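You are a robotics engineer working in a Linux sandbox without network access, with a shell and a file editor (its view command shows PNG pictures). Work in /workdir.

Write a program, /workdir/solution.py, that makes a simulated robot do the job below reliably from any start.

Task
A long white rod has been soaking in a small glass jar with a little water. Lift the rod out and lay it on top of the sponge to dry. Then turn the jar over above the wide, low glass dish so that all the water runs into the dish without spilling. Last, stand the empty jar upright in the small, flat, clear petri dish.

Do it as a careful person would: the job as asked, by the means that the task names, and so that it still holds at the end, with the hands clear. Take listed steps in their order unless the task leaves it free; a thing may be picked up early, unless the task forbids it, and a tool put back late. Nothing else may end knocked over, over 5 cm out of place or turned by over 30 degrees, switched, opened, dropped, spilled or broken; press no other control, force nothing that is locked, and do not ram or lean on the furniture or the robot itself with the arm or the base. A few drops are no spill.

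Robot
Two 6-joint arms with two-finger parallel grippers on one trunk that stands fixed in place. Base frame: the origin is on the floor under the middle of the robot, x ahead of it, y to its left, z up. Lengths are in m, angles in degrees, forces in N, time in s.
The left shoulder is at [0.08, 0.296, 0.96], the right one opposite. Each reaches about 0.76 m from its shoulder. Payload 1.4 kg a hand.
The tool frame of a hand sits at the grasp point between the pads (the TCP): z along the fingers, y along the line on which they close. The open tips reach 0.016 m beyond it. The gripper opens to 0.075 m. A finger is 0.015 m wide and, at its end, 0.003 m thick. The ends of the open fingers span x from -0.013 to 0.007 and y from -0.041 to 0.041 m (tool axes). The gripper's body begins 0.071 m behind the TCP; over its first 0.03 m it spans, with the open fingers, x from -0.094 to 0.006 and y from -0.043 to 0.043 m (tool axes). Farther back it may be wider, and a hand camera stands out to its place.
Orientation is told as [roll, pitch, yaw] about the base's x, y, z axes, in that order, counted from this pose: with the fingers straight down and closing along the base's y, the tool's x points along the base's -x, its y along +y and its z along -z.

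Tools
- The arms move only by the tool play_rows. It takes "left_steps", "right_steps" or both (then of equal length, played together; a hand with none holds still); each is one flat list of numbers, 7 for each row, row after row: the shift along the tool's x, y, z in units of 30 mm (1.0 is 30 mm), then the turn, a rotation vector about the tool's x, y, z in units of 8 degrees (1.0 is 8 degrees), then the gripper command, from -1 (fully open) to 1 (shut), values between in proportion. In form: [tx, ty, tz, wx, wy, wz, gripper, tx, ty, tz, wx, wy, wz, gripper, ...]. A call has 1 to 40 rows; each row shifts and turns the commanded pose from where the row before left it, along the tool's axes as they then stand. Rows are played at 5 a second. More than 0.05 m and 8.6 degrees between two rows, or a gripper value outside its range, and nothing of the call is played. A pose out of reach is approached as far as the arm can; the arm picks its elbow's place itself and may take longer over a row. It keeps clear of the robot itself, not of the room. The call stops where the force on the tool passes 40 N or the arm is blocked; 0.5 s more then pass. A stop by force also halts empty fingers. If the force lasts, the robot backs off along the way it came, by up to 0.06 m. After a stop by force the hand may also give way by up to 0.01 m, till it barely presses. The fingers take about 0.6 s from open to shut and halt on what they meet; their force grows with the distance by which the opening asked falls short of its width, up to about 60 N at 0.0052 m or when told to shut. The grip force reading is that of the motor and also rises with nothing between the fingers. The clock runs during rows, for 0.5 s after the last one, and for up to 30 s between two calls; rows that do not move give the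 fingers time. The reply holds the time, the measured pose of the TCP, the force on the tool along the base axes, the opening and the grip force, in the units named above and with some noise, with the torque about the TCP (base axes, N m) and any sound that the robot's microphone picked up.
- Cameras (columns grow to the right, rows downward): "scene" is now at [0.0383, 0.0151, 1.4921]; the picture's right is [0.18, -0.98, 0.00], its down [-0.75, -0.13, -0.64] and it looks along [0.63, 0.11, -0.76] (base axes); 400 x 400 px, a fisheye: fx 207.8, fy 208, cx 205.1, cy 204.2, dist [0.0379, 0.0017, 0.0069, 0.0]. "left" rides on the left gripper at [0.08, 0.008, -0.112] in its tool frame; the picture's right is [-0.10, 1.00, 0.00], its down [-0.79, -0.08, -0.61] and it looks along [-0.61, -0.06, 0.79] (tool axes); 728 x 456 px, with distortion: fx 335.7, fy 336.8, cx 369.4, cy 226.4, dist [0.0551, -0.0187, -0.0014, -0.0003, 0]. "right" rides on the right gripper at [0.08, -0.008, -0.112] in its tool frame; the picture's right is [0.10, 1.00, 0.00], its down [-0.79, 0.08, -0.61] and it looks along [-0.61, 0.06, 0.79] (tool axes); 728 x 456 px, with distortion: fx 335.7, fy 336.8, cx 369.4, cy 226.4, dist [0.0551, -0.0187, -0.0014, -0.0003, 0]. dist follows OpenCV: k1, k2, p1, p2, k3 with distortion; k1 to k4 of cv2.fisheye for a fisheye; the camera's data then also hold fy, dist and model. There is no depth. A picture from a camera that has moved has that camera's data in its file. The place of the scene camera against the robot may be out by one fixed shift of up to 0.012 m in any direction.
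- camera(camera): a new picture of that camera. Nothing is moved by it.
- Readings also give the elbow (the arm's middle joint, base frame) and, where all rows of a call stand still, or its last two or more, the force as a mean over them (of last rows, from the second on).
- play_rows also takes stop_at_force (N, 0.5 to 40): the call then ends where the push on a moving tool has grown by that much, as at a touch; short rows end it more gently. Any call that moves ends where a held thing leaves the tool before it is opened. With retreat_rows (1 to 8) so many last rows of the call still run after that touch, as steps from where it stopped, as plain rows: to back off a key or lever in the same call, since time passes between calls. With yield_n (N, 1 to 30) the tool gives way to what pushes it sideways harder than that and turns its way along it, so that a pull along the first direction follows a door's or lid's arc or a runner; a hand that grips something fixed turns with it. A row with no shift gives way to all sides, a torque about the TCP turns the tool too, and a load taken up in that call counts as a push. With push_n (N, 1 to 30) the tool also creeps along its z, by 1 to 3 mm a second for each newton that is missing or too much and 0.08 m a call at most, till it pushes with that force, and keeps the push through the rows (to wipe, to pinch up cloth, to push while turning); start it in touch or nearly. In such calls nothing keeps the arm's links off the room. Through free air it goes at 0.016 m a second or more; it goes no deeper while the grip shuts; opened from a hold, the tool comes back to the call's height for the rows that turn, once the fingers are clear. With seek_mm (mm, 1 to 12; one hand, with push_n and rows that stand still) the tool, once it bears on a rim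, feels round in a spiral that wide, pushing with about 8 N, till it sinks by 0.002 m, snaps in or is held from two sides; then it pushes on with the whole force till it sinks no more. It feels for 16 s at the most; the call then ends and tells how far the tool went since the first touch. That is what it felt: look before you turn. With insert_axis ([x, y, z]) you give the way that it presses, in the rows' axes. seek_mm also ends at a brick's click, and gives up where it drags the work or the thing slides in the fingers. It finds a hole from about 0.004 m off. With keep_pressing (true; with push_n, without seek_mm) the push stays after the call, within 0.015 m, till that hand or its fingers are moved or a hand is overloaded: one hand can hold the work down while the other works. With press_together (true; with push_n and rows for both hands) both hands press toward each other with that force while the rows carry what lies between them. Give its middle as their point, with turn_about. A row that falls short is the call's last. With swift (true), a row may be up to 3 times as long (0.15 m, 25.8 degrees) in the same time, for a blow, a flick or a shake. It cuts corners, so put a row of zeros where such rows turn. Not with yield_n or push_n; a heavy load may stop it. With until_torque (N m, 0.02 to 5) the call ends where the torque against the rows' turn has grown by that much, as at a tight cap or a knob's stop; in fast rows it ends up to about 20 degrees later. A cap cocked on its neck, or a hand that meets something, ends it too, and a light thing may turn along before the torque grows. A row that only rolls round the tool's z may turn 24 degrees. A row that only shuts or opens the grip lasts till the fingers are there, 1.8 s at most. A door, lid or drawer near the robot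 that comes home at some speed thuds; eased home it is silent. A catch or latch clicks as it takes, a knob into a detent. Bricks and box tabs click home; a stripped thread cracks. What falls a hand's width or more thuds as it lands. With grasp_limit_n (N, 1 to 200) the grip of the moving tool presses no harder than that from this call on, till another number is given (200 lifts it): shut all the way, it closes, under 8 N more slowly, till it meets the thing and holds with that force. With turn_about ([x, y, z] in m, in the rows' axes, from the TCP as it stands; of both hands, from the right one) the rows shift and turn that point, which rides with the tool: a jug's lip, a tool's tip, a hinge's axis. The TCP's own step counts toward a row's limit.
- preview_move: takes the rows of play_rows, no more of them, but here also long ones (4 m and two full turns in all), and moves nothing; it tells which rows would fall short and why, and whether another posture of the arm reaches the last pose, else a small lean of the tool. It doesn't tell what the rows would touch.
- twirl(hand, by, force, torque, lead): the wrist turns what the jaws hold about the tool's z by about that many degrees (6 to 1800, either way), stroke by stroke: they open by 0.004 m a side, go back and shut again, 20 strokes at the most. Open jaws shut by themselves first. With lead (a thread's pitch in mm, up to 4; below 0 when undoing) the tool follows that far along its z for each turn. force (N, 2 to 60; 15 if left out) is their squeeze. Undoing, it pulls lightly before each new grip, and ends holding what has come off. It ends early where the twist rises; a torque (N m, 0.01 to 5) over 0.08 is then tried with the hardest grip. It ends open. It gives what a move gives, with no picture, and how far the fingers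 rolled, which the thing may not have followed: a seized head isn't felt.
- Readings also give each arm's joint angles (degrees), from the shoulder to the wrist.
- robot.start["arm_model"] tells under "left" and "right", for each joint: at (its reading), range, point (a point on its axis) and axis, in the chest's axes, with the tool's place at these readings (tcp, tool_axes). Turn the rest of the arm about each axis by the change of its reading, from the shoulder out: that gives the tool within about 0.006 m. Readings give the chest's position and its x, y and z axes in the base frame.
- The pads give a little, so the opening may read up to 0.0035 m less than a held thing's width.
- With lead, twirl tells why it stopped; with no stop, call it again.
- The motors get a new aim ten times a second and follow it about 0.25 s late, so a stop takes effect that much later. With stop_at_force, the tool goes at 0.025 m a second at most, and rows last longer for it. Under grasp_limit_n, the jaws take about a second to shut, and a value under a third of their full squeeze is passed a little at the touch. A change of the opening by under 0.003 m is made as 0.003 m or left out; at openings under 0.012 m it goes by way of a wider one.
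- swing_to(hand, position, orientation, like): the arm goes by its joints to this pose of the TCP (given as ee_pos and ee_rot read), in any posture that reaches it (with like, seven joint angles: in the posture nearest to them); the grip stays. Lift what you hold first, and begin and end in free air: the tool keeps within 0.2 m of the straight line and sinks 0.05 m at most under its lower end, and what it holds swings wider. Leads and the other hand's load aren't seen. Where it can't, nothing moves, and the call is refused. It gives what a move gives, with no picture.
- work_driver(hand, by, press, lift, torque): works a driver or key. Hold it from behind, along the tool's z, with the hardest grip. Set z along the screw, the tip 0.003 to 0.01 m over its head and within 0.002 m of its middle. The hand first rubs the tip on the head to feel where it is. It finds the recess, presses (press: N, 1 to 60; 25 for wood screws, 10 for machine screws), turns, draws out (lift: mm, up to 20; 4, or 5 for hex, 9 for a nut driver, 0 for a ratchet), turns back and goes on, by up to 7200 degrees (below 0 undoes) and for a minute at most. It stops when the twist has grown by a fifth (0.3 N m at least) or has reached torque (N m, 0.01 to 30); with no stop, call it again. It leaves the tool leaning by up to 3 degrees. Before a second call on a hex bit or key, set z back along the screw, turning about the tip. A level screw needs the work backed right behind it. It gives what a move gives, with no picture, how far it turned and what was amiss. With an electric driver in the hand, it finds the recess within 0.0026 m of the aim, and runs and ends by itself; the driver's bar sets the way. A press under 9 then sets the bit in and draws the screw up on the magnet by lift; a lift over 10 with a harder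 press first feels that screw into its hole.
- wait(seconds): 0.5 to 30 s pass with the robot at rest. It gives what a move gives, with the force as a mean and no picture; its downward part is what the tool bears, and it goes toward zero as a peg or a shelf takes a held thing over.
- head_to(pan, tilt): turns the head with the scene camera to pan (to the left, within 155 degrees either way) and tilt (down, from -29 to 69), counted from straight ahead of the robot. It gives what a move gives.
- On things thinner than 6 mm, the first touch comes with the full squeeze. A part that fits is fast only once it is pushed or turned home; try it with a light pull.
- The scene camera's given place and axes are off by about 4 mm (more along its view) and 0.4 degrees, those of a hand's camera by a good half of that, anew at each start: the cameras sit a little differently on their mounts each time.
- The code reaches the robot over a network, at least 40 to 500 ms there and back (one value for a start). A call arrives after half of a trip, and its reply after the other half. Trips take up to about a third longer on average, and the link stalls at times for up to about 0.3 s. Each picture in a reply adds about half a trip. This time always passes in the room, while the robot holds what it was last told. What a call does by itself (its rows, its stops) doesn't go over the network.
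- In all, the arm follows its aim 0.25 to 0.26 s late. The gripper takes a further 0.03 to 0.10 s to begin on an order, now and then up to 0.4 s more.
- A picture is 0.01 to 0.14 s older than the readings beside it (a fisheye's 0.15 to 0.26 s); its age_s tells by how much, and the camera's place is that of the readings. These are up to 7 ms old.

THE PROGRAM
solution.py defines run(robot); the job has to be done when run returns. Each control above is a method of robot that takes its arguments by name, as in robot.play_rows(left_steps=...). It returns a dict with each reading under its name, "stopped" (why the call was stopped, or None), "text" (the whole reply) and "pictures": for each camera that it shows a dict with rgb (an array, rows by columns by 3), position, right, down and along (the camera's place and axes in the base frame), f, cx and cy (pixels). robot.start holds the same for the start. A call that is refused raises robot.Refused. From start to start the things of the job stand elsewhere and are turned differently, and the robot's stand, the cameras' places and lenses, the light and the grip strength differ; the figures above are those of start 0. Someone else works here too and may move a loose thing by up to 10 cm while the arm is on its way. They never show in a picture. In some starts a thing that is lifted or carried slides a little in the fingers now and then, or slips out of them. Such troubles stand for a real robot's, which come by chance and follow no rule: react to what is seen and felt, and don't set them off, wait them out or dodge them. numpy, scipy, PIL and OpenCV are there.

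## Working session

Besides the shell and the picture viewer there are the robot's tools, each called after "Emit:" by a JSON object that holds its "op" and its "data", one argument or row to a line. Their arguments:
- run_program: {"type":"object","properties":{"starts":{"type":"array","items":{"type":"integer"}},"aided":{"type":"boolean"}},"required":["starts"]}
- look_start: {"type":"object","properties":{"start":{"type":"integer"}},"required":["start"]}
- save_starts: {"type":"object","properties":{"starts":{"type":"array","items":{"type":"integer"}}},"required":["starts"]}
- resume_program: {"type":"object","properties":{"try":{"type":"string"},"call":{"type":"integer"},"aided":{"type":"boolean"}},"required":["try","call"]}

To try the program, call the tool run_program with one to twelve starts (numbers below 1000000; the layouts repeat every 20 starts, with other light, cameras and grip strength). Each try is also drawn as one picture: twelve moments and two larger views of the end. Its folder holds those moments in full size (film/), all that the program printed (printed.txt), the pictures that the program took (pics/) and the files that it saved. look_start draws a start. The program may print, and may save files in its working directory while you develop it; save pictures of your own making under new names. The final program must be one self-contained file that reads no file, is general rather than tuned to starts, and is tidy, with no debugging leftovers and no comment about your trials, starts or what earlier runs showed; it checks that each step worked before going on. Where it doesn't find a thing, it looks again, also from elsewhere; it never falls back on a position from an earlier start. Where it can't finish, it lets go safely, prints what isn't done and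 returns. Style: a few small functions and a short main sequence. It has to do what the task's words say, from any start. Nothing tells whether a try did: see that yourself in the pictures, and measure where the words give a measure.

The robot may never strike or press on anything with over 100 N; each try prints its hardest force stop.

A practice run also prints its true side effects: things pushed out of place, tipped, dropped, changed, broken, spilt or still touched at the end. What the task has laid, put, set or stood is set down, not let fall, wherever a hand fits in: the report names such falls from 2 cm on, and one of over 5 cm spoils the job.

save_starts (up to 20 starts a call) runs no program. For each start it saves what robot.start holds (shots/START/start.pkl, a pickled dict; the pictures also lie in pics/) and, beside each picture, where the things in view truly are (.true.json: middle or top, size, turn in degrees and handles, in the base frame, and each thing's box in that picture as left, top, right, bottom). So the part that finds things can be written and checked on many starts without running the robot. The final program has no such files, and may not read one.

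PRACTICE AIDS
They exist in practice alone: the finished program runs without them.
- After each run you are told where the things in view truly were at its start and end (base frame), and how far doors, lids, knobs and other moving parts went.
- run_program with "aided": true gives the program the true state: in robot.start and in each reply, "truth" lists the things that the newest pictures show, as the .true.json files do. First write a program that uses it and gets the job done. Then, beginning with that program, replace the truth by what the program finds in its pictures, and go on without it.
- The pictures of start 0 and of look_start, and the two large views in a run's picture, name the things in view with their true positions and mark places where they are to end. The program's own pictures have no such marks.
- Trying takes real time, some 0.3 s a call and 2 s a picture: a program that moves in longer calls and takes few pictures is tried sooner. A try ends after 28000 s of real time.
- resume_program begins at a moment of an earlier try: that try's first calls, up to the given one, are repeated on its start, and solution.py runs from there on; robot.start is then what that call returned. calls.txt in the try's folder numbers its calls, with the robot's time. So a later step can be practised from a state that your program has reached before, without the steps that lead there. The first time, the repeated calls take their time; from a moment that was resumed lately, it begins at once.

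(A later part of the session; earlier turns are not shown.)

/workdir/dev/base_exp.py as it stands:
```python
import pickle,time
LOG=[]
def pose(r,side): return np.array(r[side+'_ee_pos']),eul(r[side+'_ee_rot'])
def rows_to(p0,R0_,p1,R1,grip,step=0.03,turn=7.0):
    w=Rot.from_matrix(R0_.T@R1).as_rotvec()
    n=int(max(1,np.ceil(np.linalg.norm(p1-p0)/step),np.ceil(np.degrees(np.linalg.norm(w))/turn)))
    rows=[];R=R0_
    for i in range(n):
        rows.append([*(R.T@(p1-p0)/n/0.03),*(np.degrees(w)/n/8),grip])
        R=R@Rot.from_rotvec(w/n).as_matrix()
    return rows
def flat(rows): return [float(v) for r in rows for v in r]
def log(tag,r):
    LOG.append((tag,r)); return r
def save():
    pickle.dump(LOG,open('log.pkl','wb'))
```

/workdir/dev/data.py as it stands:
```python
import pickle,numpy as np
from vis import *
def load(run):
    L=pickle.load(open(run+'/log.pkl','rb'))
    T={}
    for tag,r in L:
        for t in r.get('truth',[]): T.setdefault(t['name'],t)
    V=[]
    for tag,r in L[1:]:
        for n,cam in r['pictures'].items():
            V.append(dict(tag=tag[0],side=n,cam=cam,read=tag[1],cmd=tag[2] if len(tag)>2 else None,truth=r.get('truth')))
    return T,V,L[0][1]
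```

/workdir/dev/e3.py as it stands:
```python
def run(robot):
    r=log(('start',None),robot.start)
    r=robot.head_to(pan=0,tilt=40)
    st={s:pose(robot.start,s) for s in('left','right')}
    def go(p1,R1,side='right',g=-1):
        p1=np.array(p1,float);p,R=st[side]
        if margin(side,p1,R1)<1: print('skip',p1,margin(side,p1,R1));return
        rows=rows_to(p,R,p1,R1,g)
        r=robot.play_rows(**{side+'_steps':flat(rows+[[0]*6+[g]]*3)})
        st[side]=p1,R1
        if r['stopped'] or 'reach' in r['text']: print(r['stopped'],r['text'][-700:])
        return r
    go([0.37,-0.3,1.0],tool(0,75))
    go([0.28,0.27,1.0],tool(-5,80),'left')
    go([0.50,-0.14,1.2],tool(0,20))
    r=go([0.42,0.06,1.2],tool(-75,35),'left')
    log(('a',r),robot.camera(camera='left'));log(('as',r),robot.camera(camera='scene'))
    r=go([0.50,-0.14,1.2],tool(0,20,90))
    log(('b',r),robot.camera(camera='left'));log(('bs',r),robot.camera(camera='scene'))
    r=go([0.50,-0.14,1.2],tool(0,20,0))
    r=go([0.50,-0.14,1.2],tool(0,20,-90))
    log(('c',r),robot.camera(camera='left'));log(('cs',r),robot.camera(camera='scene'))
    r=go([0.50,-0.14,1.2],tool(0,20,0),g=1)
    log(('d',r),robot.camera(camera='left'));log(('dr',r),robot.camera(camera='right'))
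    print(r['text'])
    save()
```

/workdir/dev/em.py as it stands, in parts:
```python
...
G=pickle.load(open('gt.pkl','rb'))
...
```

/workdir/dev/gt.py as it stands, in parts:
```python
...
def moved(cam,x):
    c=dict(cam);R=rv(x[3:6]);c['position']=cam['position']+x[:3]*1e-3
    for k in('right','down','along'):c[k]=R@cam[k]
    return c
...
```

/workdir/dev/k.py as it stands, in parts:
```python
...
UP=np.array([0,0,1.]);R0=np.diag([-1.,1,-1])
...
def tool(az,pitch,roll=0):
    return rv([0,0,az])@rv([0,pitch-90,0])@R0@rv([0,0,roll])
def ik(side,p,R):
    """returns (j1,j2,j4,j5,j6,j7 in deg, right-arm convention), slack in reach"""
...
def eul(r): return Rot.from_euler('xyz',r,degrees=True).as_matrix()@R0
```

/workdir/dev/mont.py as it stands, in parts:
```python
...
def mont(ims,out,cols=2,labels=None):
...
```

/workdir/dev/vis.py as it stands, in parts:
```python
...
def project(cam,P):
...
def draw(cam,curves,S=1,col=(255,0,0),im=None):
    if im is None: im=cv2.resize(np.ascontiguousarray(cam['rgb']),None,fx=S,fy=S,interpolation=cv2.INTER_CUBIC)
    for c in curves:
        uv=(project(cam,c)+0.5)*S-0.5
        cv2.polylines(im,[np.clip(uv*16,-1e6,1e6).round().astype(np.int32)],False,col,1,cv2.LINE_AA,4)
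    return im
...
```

Emit:
{"op": "run_program", "data": {
  "starts": [7],
  "aided": true
}}

```text
start 7: the program ran to its end; ended at 30 s after 16 calls; force stops 0; side effects: none; picture: runs/006_start7/film.png
truly, at the start (base frame, m): white stirring rod middle [0.651, -0.029, 0.98], turned -45.0 degrees; sponge middle [0.532, -0.124, 0.896]; rod jar middle [0.636, -0.014, 0.935], turned -45.0 degrees; crystallising dish middle [0.562, 0.18, 0.922], turned -45.0 degrees; petri dish middle [0.674, -0.172, 0.887], turned 118.0 degrees; lab wipes box middle [0.545, 0.468, 1.051], turned -56.0 degrees; masking tape roll middle [0.771, -0.255, 0.904], turned -45.0 degrees
truly, at the end (base frame, m): white stirring rod middle [0.651, -0.029, 0.98], turned -45.0 degrees; sponge middle [0.532, -0.124, 0.896]; rod jar middle [0.636, -0.014, 0.935], turned -45.0 degrees; crystallising dish middle [0.562, 0.18, 0.922], turned -45.0 degrees; petri dish middle [0.674, -0.172, 0.887], turned 118.0 degrees; lab wipes box middle [0.545, 0.468, 1.051], turned -56.0 degrees; masking tape roll middle [0.771, -0.255, 0.904], turned -45.0 degrees
skip [0.42 0.06 1.2 ] -1.850933869121178
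clock: 29.1
left_ee_pos: [0.28, 0.2703, 0.9981]
left_ee_rot: [-0.1, -9.9, -5.2]
left_contact_force: [-0.4, 0.8, -1.2]
left_mean force: [0.54, 0.58, -1.2]
left_moment: [-0.03, -0.05, -0.02]
left_finger_gap: 0.0749
left_finger_force: 0.1
left_joint angles: [7.5, -10.4, 0.0, 109.0, 71.5, 90.3, 2.3]
left_elbow: [0.033, 0.3039, 1.2201]
right_ee_pos: [0.5022, -0.1379, 1.1968]
right_ee_rot: [-2.1, -69.7, 2.0]
right_contact_force: [2.9, 2.2, 2.1]
right_mean force: [3.03, 2.49, 2.43]
right_moment: [-0.01, 0.0, -0.05]
right_finger_gap: 0.0
right_finger_force: 38.4
right_joint angles: [28.4, 5.2, 0.0, 74.9, 32.8, 116.7, 9.9]
right_elbow: [0.098, -0.2791, 1.2231]
right joints allow a turn about the tool's z of: [110.0, -130.0]
chest position: [-0.0001, -0.0, 0.96]
chest axes: [[1.0, 0.0, 0.0], [0.0, 1.0, 0.0], [0.0, 0.0, 1.0]]
head pan, tilt: [0.0, 40.1]
```

```bash
cd /workdir/dev; cat > g3.py <<'E'
from data import *
T,V,_=load('../runs/006_start7');ims=[]
for v in V:
    if v['side']!='left':continue
    p,R=np.array(v['read']['right_ee_pos']),eul(v['read']['right_ee_rot'])
    cs=[]
    if v['tag'] in'ad':
        for x in np.arange(-.1,.141,.02):cs.append(p+np.array([[x,0,z] for z in np.arange(-.26,.021,.02)])@R.T)
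        for z in np.arange(-.26,.021,.02):cs.append(p+np.array([[x,0,z] for x in np.arange(-.1,.141,.02)])@R.T)
    else:
        for x in np.arange(-.08,.081,.02):cs.append(p+np.array([[0,x,z] for z in np.arange(-.26,.021,.02)])@R.T)
        for z in np.arange(-.26,.021,.02):cs.append(p+np.array([[0,x,z] for x in np.arange(-.08,.081,.02)])@R.T)
    cam=dict(v['cam']);cam['rgb']=((cam['rgb']/255)**.6*255).astype(np.uint8)
    im=draw(cam,[],1);im2=draw(cam,cs,1,(0,160,255));im=(im*.7+im2*.3).astype(np.uint8)
    im=draw(cam,[p+np.array([[0,0,0],[.08,-.008,-.112]])@R.T],1,im=im)
    ims.append(im[::-1,::-1])
mont(ims,'/tmp/a.png',2)
E
python3 g3.py
```

```text
Traceback (most recent call last):
  File "/workdir/dev/g3.py", line 5, in <module>
    p,R=np.array(v['read']['right_ee_pos']),eul(v['read']['right_ee_rot'])
                 ~~~~~~~~~^^^^^^^^^^^^^^^^
TypeError: 'NoneType' object is not subscriptable
```

View /tmp/a.png

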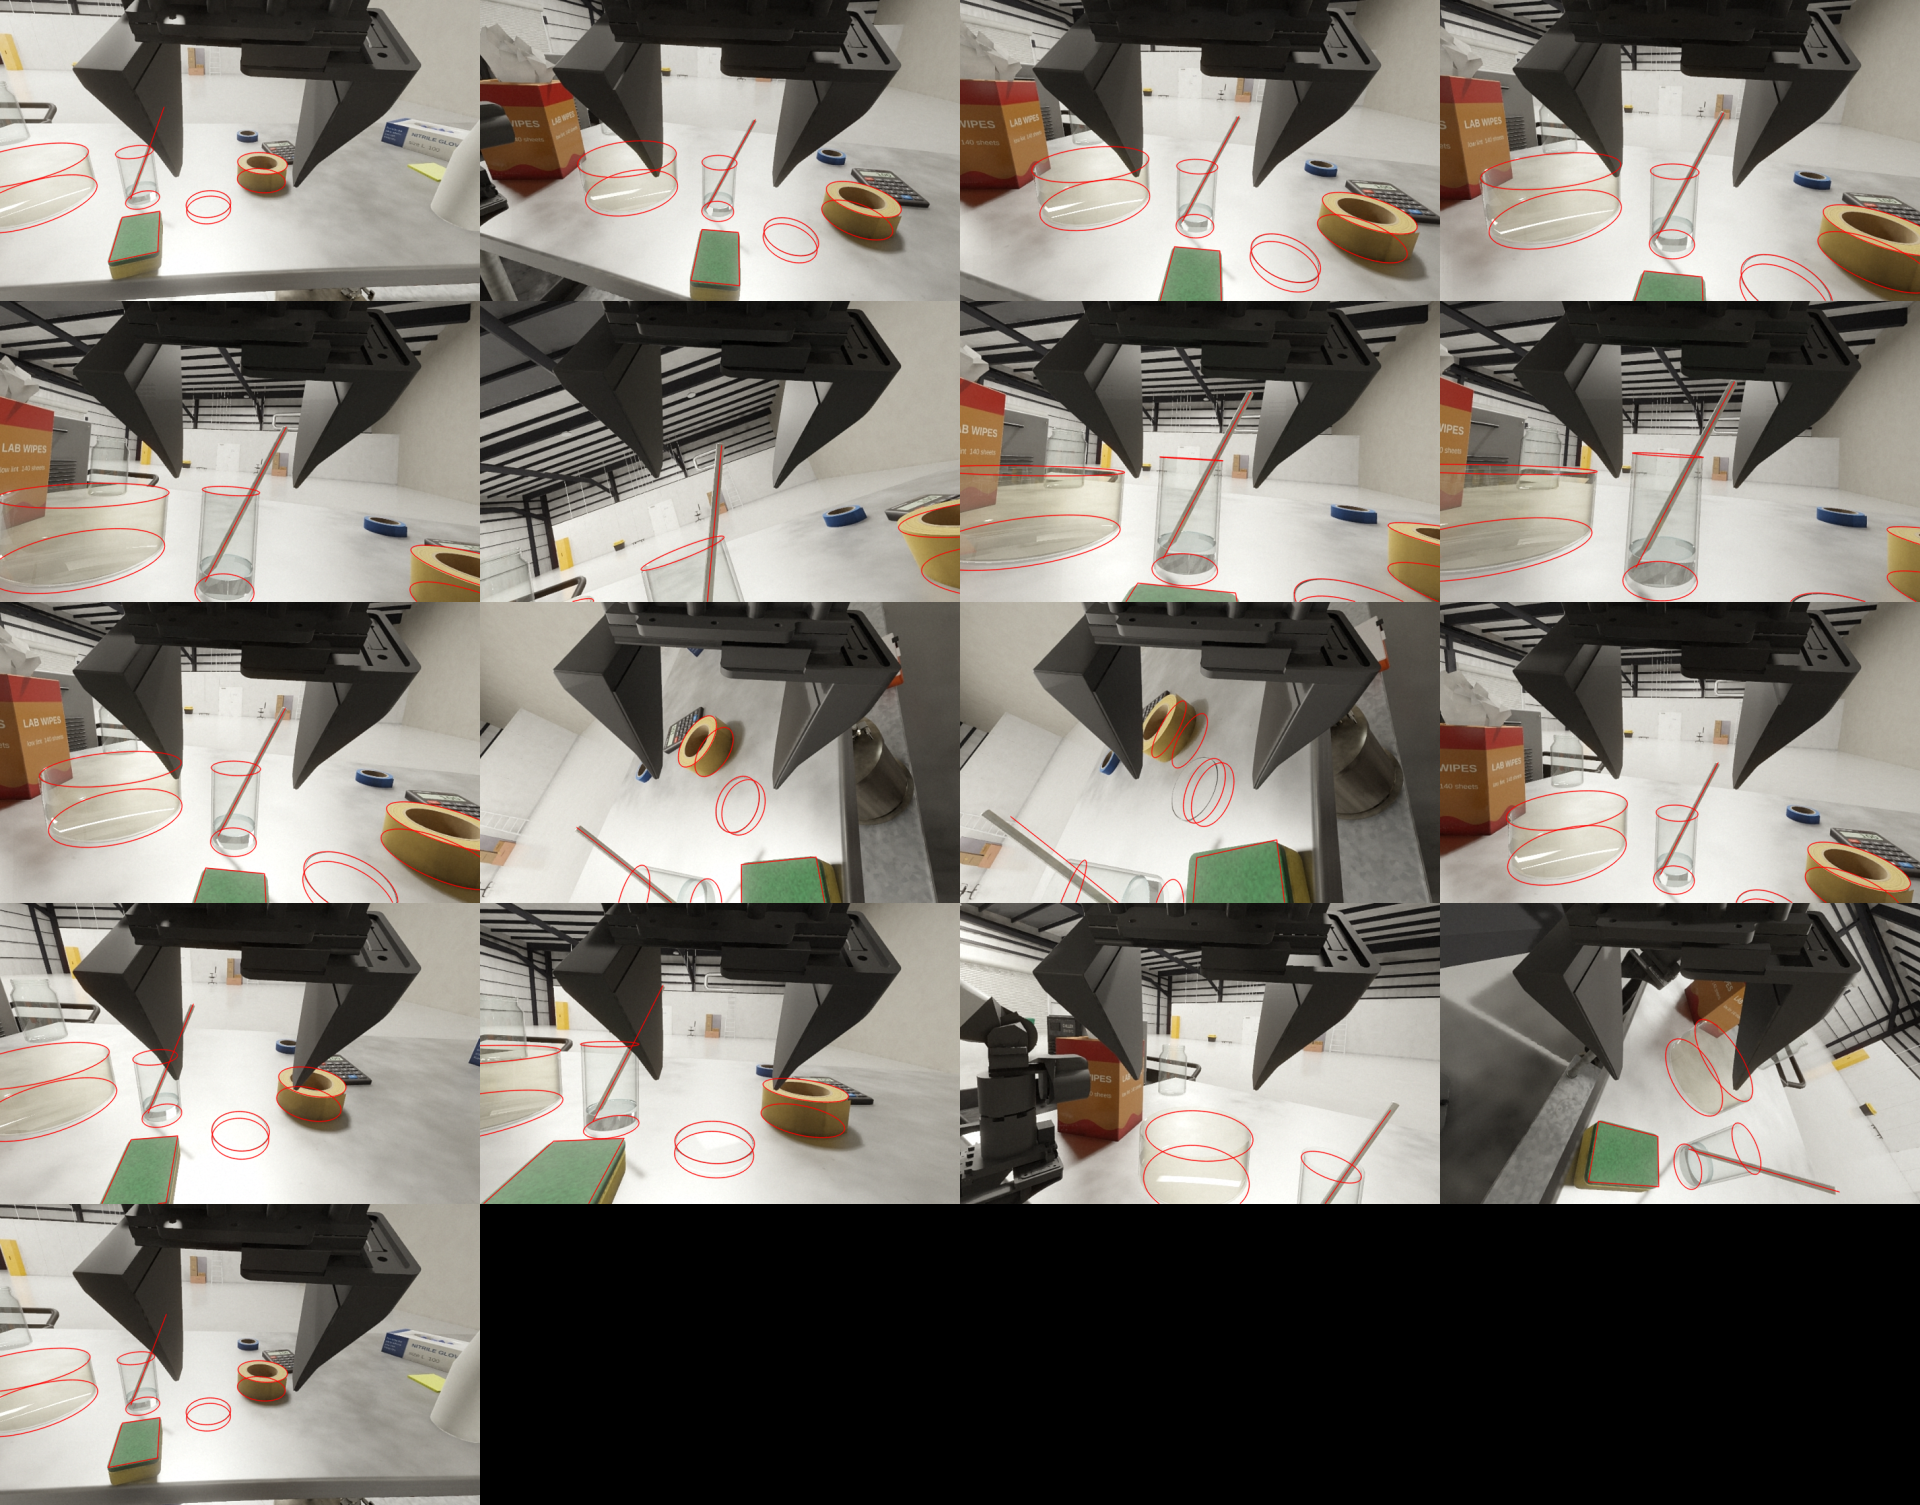

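```bash
cd /workdir/dev; sed -i 's/\[0.42,0.06,1.2\],tool(-75,35)/[0.38,0.03,1.19],tool(-88,35)/' e3.py; python3 -c "
from kin import *
print(ik('left',np.array([0.38,0.03,1.19]),tool(-88,35)))"; cat k.py base_exp.py e3.py > ../solution.py
```

```text
(array([-26.7123,  28.9469,  25.445 ,  91.1541, -45.9252,  46.3188]), np.float64(0.0026798515331664108))
```

Emit:
{"op": "run_program", "data": {
  "starts": [7],
  "aided": true
}}

```text
start 7: the program ran to its end; ended at 30 s after 16 calls; force stops 0; side effects: none; picture: runs/007_start7/film.png
truly, at the start (base frame, m): white stirring rod middle [0.651, -0.029, 0.98], turned -45.0 degrees; sponge middle [0.532, -0.124, 0.896]; rod jar middle [0.636, -0.014, 0.935], turned -45.0 degrees; crystallising dish middle [0.562, 0.18, 0.922], turned -45.0 degrees; petri dish middle [0.674, -0.172, 0.887], turned 118.0 degrees; lab wipes box middle [0.545, 0.468, 1.051], turned -56.0 degrees; masking tape roll middle [0.771, -0.255, 0.904], turned -45.0 degrees
truly, at the end (base frame, m): white stirring rod middle [0.651, -0.029, 0.98], turned -45.0 degrees; sponge middle [0.532, -0.124, 0.896]; rod jar middle [0.636, -0.014, 0.935], turned -45.0 degrees; crystallising dish middle [0.562, 0.18, 0.922], turned -45.0 degrees; petri dish middle [0.674, -0.172, 0.887], turned 118.0 degrees; lab wipes box middle [0.545, 0.468, 1.051], turned -56.0 degrees; masking tape roll middle [0.771, -0.255, 0.904], turned -45.0 degrees
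skip [0.38 0.03 1.19] -3.1541352587836684
clock: 29.1
left_ee_pos: [0.28, 0.27, 0.9981]
left_ee_rot: [-0.1, -9.9, -5.2]
left_contact_force: [0.9, 0.4, -1.4]
left_mean force: [0.37, 0.64, -0.95]
left_moment: [-0.07, -0.04, -0.02]
left_finger_gap: 0.0749
left_finger_force: 0.1
left_joint angles: [7.5, -10.4, 0.0, 109.0, 71.5, 90.3, 2.3]
left_elbow: [0.033, 0.3039, 1.2201]
right_ee_pos: [0.5016, -0.1387, 1.1972]
right_ee_rot: [-2.3, -69.7, 2.3]
right_contact_force: [2.5, 2.1, 3.0]
right_mean force: [4.17, 3.07, 3.54]
right_moment: [-0.06, 0.02, -0.04]
right_finger_gap: 0.0
right_finger_force: 39.0
right_joint angles: [28.4, 5.0, 0.0, 75.0, 32.8, 116.6, 9.8]
right_elbow: [0.0981, -0.28, 1.223]
right joints allow a turn about the tool's z of: [110.0, -130.0]
chest position: [-0.0001, -0.0, 0.96]
chest axes: [[1.0, 0.0, 0.0], [0.0, 1.0, 0.0], [0.0, 0.0, 1.0]]
head pan, tilt: [-0.1, 40.0]
```

```bash
cd /workdir/dev; sed -i 's/\[0.38,0.03,1.19\],tool(-88,35)/[0.36,0.03,1.17],tool(-80,30)/' e3.py; python3 -c "
from kin import *
print(ik('left',np.array([0.36,0.03,1.17]),tool(-80,30)))"; cat k.py base_exp.py e3.py > ../solution.py
```

```text
(array([-28.2537,   4.2811,  71.4695,  57.2489, -42.8491,  32.3814]), np.float64(0.06405602947075267))
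```

Emit:
{"op": "run_program", "data": {
  "starts": [7],
  "aided": true
}}

```text
start 7: the program ran to its end; ended at 34 s after 17 calls; force stops 0; side effects: none; picture: runs/008_start7/film.png
truly, at the start (base frame, m): white stirring rod middle [0.651, -0.029, 0.98], turned -45.0 degrees; sponge middle [0.532, -0.124, 0.896]; rod jar middle [0.636, -0.014, 0.935], turned -45.0 degrees; crystallising dish middle [0.562, 0.18, 0.922], turned -45.0 degrees; petri dish middle [0.674, -0.172, 0.887], turned 118.0 degrees; lab wipes box middle [0.545, 0.468, 1.051], turned -56.0 degrees; masking tape roll middle [0.771, -0.255, 0.904], turned -45.0 degrees
truly, at the end (base frame, m): white stirring rod middle [0.651, -0.029, 0.98], turned -45.0 degrees; sponge middle [0.532, -0.124, 0.896]; rod jar middle [0.636, -0.014, 0.935], turned -45.0 degrees; crystallising dish middle [0.562, 0.18, 0.922], turned -45.0 degrees; petri dish middle [0.674, -0.172, 0.887], turned 118.0 degrees; masking tape roll middle [0.771, -0.255, 0.904], turned -45.0 degrees
clock: 33.2
left_ee_pos: [0.3587, 0.0332, 1.1687]
left_ee_rot: [-0.7, -59.5, -78.8]
left_contact_force: [-2.2, 1.1, -3.0]
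left_mean force: [-2.8, 1.28, -2.89]
left_moment: [0.04, 0.05, 0.05]
left_finger_gap: 0.0749
left_finger_force: 0.0
left_joint angles: [28.0, 3.8, 0.0, 72.0, 57.7, 47.6, -32.2]
left_elbow: [0.0929, 0.2818, 1.223]
right_ee_pos: [0.5021, -0.1389, 1.1973]
right_ee_rot: [-1.6, -69.8, 1.3]
right_contact_force: [1.3, 0.9, -0.2]
right_mean force: [2.25, 1.95, 1.69]
right_moment: [-0.01, -0.05, -0.03]
right_finger_gap: 0.0
right_finger_force: 39.1
right_joint angles: [28.3, 5.0, 0.0, 75.0, 32.7, 116.8, 10.1]
right_elbow: [0.098, -0.2799, 1.223]
right joints allow a turn about the tool's z of: [110.0, -130.0]
chest position: [-0.0001, -0.0, 0.96]
chest axes: [[1.0, 0.0, 0.0], [0.0, 1.0, 0.0], [0.0, 0.0, 1.0]]
head pan, tilt: [0.0, 40.1]
```

```bash
cd /workdir/dev; sed -i 's/006_start7/008_start7/' g3.py; rm /tmp/a.png; python3 g3.py
```

```text
(no output)
```

View /tmp/a.png

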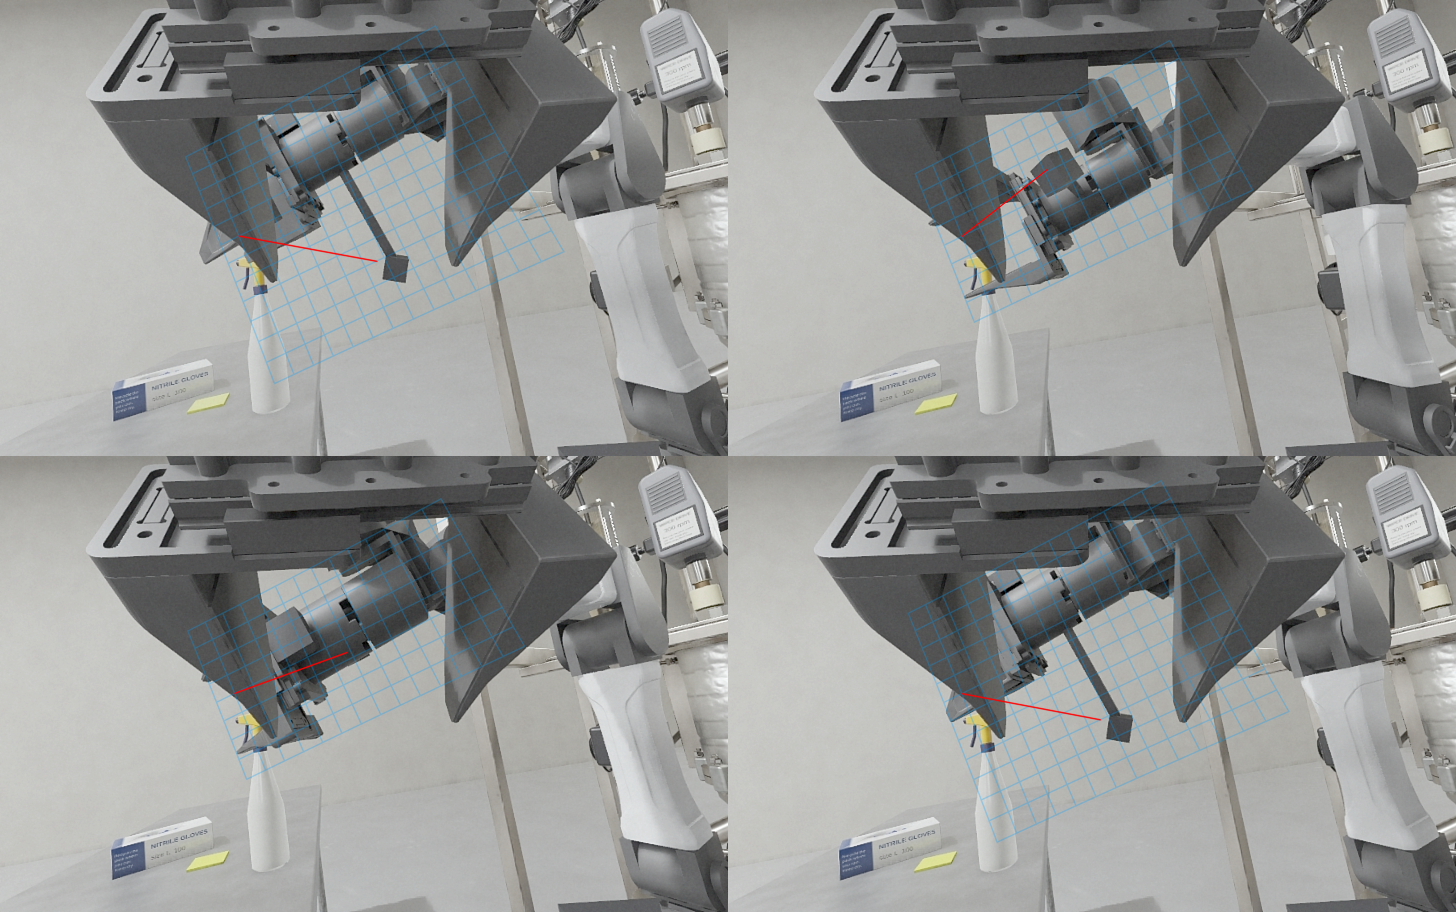

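```bash
cd /workdir/dev; cat > g4.py <<'E'
from data import *
ims=[]
for s in (7,4,0):
  T,V,_=load(f'../runs/005_start{s}')
  v=[v for v in V if v['tag']=='s2'][0]
  p,R=np.array(v['read']['right_ee_pos']),eul(v['read']['right_ee_rot'])
  cam=v['cam'];print((cam['position']-p)@R,cam['along']@R,cam['right']@R,cam['f'],cam['cx'],cam['cy'],cam['dist'])
  for y in(0.0375,-0.0375):
    Z,X=np.meshgrid(np.arange(-.08,.03,.00025),np.arange(-.1,.02,.00025))
    uv=project(cam,p+np.stack([X,0*X+y,Z],-1)@R.T).astype(np.float32)
    im=cv2.remap(((cam['rgb']/255)**.5*255).astype(np.uint8),uv[...,0],uv[...,1],cv2.INTER_LINEAR)
    im[::40]=(0,160,255);im[:,::40]=(0,160,255);im[400]=(255,0,0);im[:,320]=(255,0,0)
    ims.append(im)
mont(ims[::2]+ims[1::2],'/tmp/a.png',3)
E
python3 g4.py
```

```text
[ 0.0793 -0.0074 -0.1112] [-0.6089  0.0596  0.791 ] [ 0.0966  0.9953 -0.0006] 335.7 369.4 226.4 [ 0.0551 -0.0187 -0.0014 -0.0003  0.    ]
[ 0.0797 -0.0069 -0.1111] [-0.6086  0.0557  0.7916] [0.0955 0.9954 0.0035] 335.7 369.4 226.4 [ 0.0551 -0.0187 -0.0014 -0.0003  0.    ]
[ 0.08   -0.0082 -0.1119] [-0.6076  0.0583  0.792 ] [0.0958 0.9954 0.0001] 335.7 369.4 226.4 [ 0.0551 -0.0187 -0.0014 -0.0003  0.    ]
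```

View /tmp/a.png

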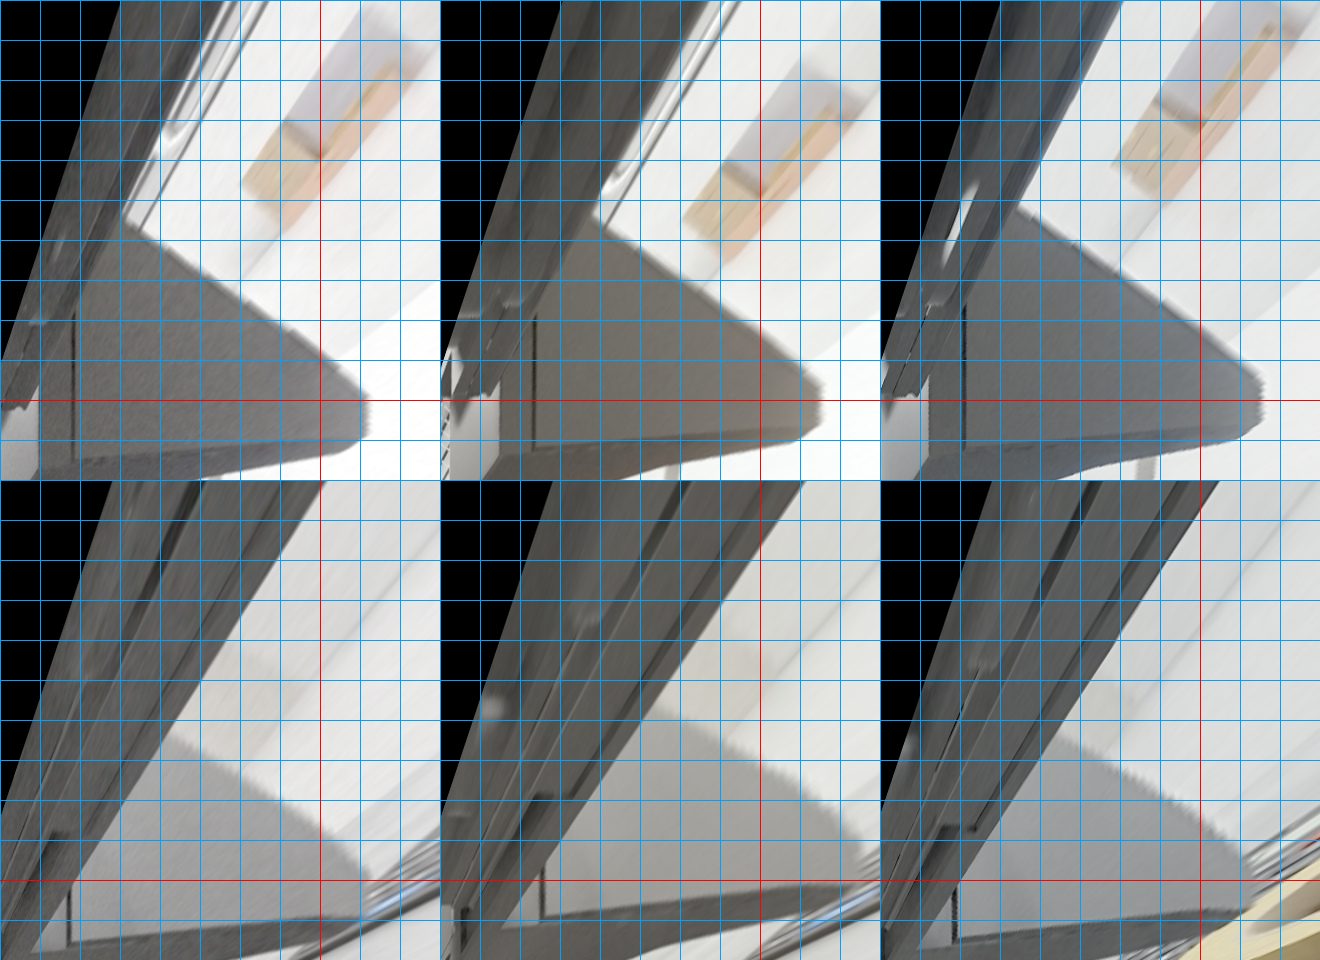

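```bash
cd /workdir/dev; python3 -c "import matplotlib; print(matplotlib.__version__)"; cat > prof.py <<'E'
from em import *
def arcs(cp,c,r,z0,z1):
    d=cp[:2]-c[:2];a0=np.arctan2(d[1],d[0]);h=np.arccos(r/np.linalg.norm(d))
    def arc(a,z): return np.c_[c[0]+r*np.cos(a),c[1]+r*np.sin(a),z+0*a],np.c_[-np.sin(a),np.cos(a),0*a]
    t=np.linspace(-1,1,40)
    out=[arc(a0+np.pi+t*(np.pi-h),z1),arc(a0+t*h,z1),arc(a0+t*h,z0)]
    for k in(1,-1):
        P,_=arc(a0+k*h+0*t,0);P[:,2]=np.linspace(z0,z1,40);out.append((P,np.tile(UP,(40,1))*-k))
    return out
rows=[]
off=np.arange(-12,12.1,.25)
for name,r,h in(('rod jar',.033,.11),('crystallising dish',.1,.085),('petri dish',.044,.014)):
  for tags in(('s1','j1'),('j2','j6','j4'),('scene',)):
    acc=[[] for _ in range(5)]
    for s in range(12):
        T,V,_=load(f'../runs/005_start{s}')
        for v in V:
            if v['tag'] not in tags:continue
            cam=v['cam']
            if v['side']!='scene':
                g=G.get((s,v['tag']))
                if g is None or g[2]>.45:continue
                cam=moved(cam,g[0])
            I=np.log(cam['rgb'].astype(float).mean(2)+10)
            for k,(P,Tn) in enumerate(arcs(cam['position'],np.array(T[name]['centre']),r,.88,.88+h)):
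                uv=project(cam,P);t=project(cam,P+1e-4*Tn)-uv;n=np.c_[-t[:,1],t[:,0]];n/=np.linalg.norm(n,axis=1,keepdims=True)
                q=uv[:,None]+n[:,None]*off[None,:,None]
                a=map_coordinates(I,[q[...,1],q[...,0]],order=1,cval=np.nan)
                a[np.nanmin(a,1)<4.4]=np.nan
                acc[k].append(a-np.nanmedian(a,1,keepdims=True))
    im=np.hstack([np.pad(np.nan_to_num(np.nanmedian(a,0)),((0,2),(0,2)),constant_values=-1) for a in acc])
    im=np.dstack([np.clip(128+im*900,0,255).astype(np.uint8)]*3)
    for k in range(5): im[::4,k*99+48]=(255,0,0)
    rows.append(im)
Image=__import__('PIL.Image').Image
Image.fromarray(cv2.resize(np.vstack(rows),None,fx=2.6,fy=2.6,interpolation=cv2.INTER_NEAREST)).save('/tmp/a.png')
E
python3 prof.py 2>/dev/null
```

```text
Traceback (most recent call last):
  File "<string>", line 1, in <module>
    import matplotlib; print(matplotlib.__version__)
    ^^^^^^^^^^^^^^^^^
ModuleNotFoundError: No module named 'matplotlib'
```

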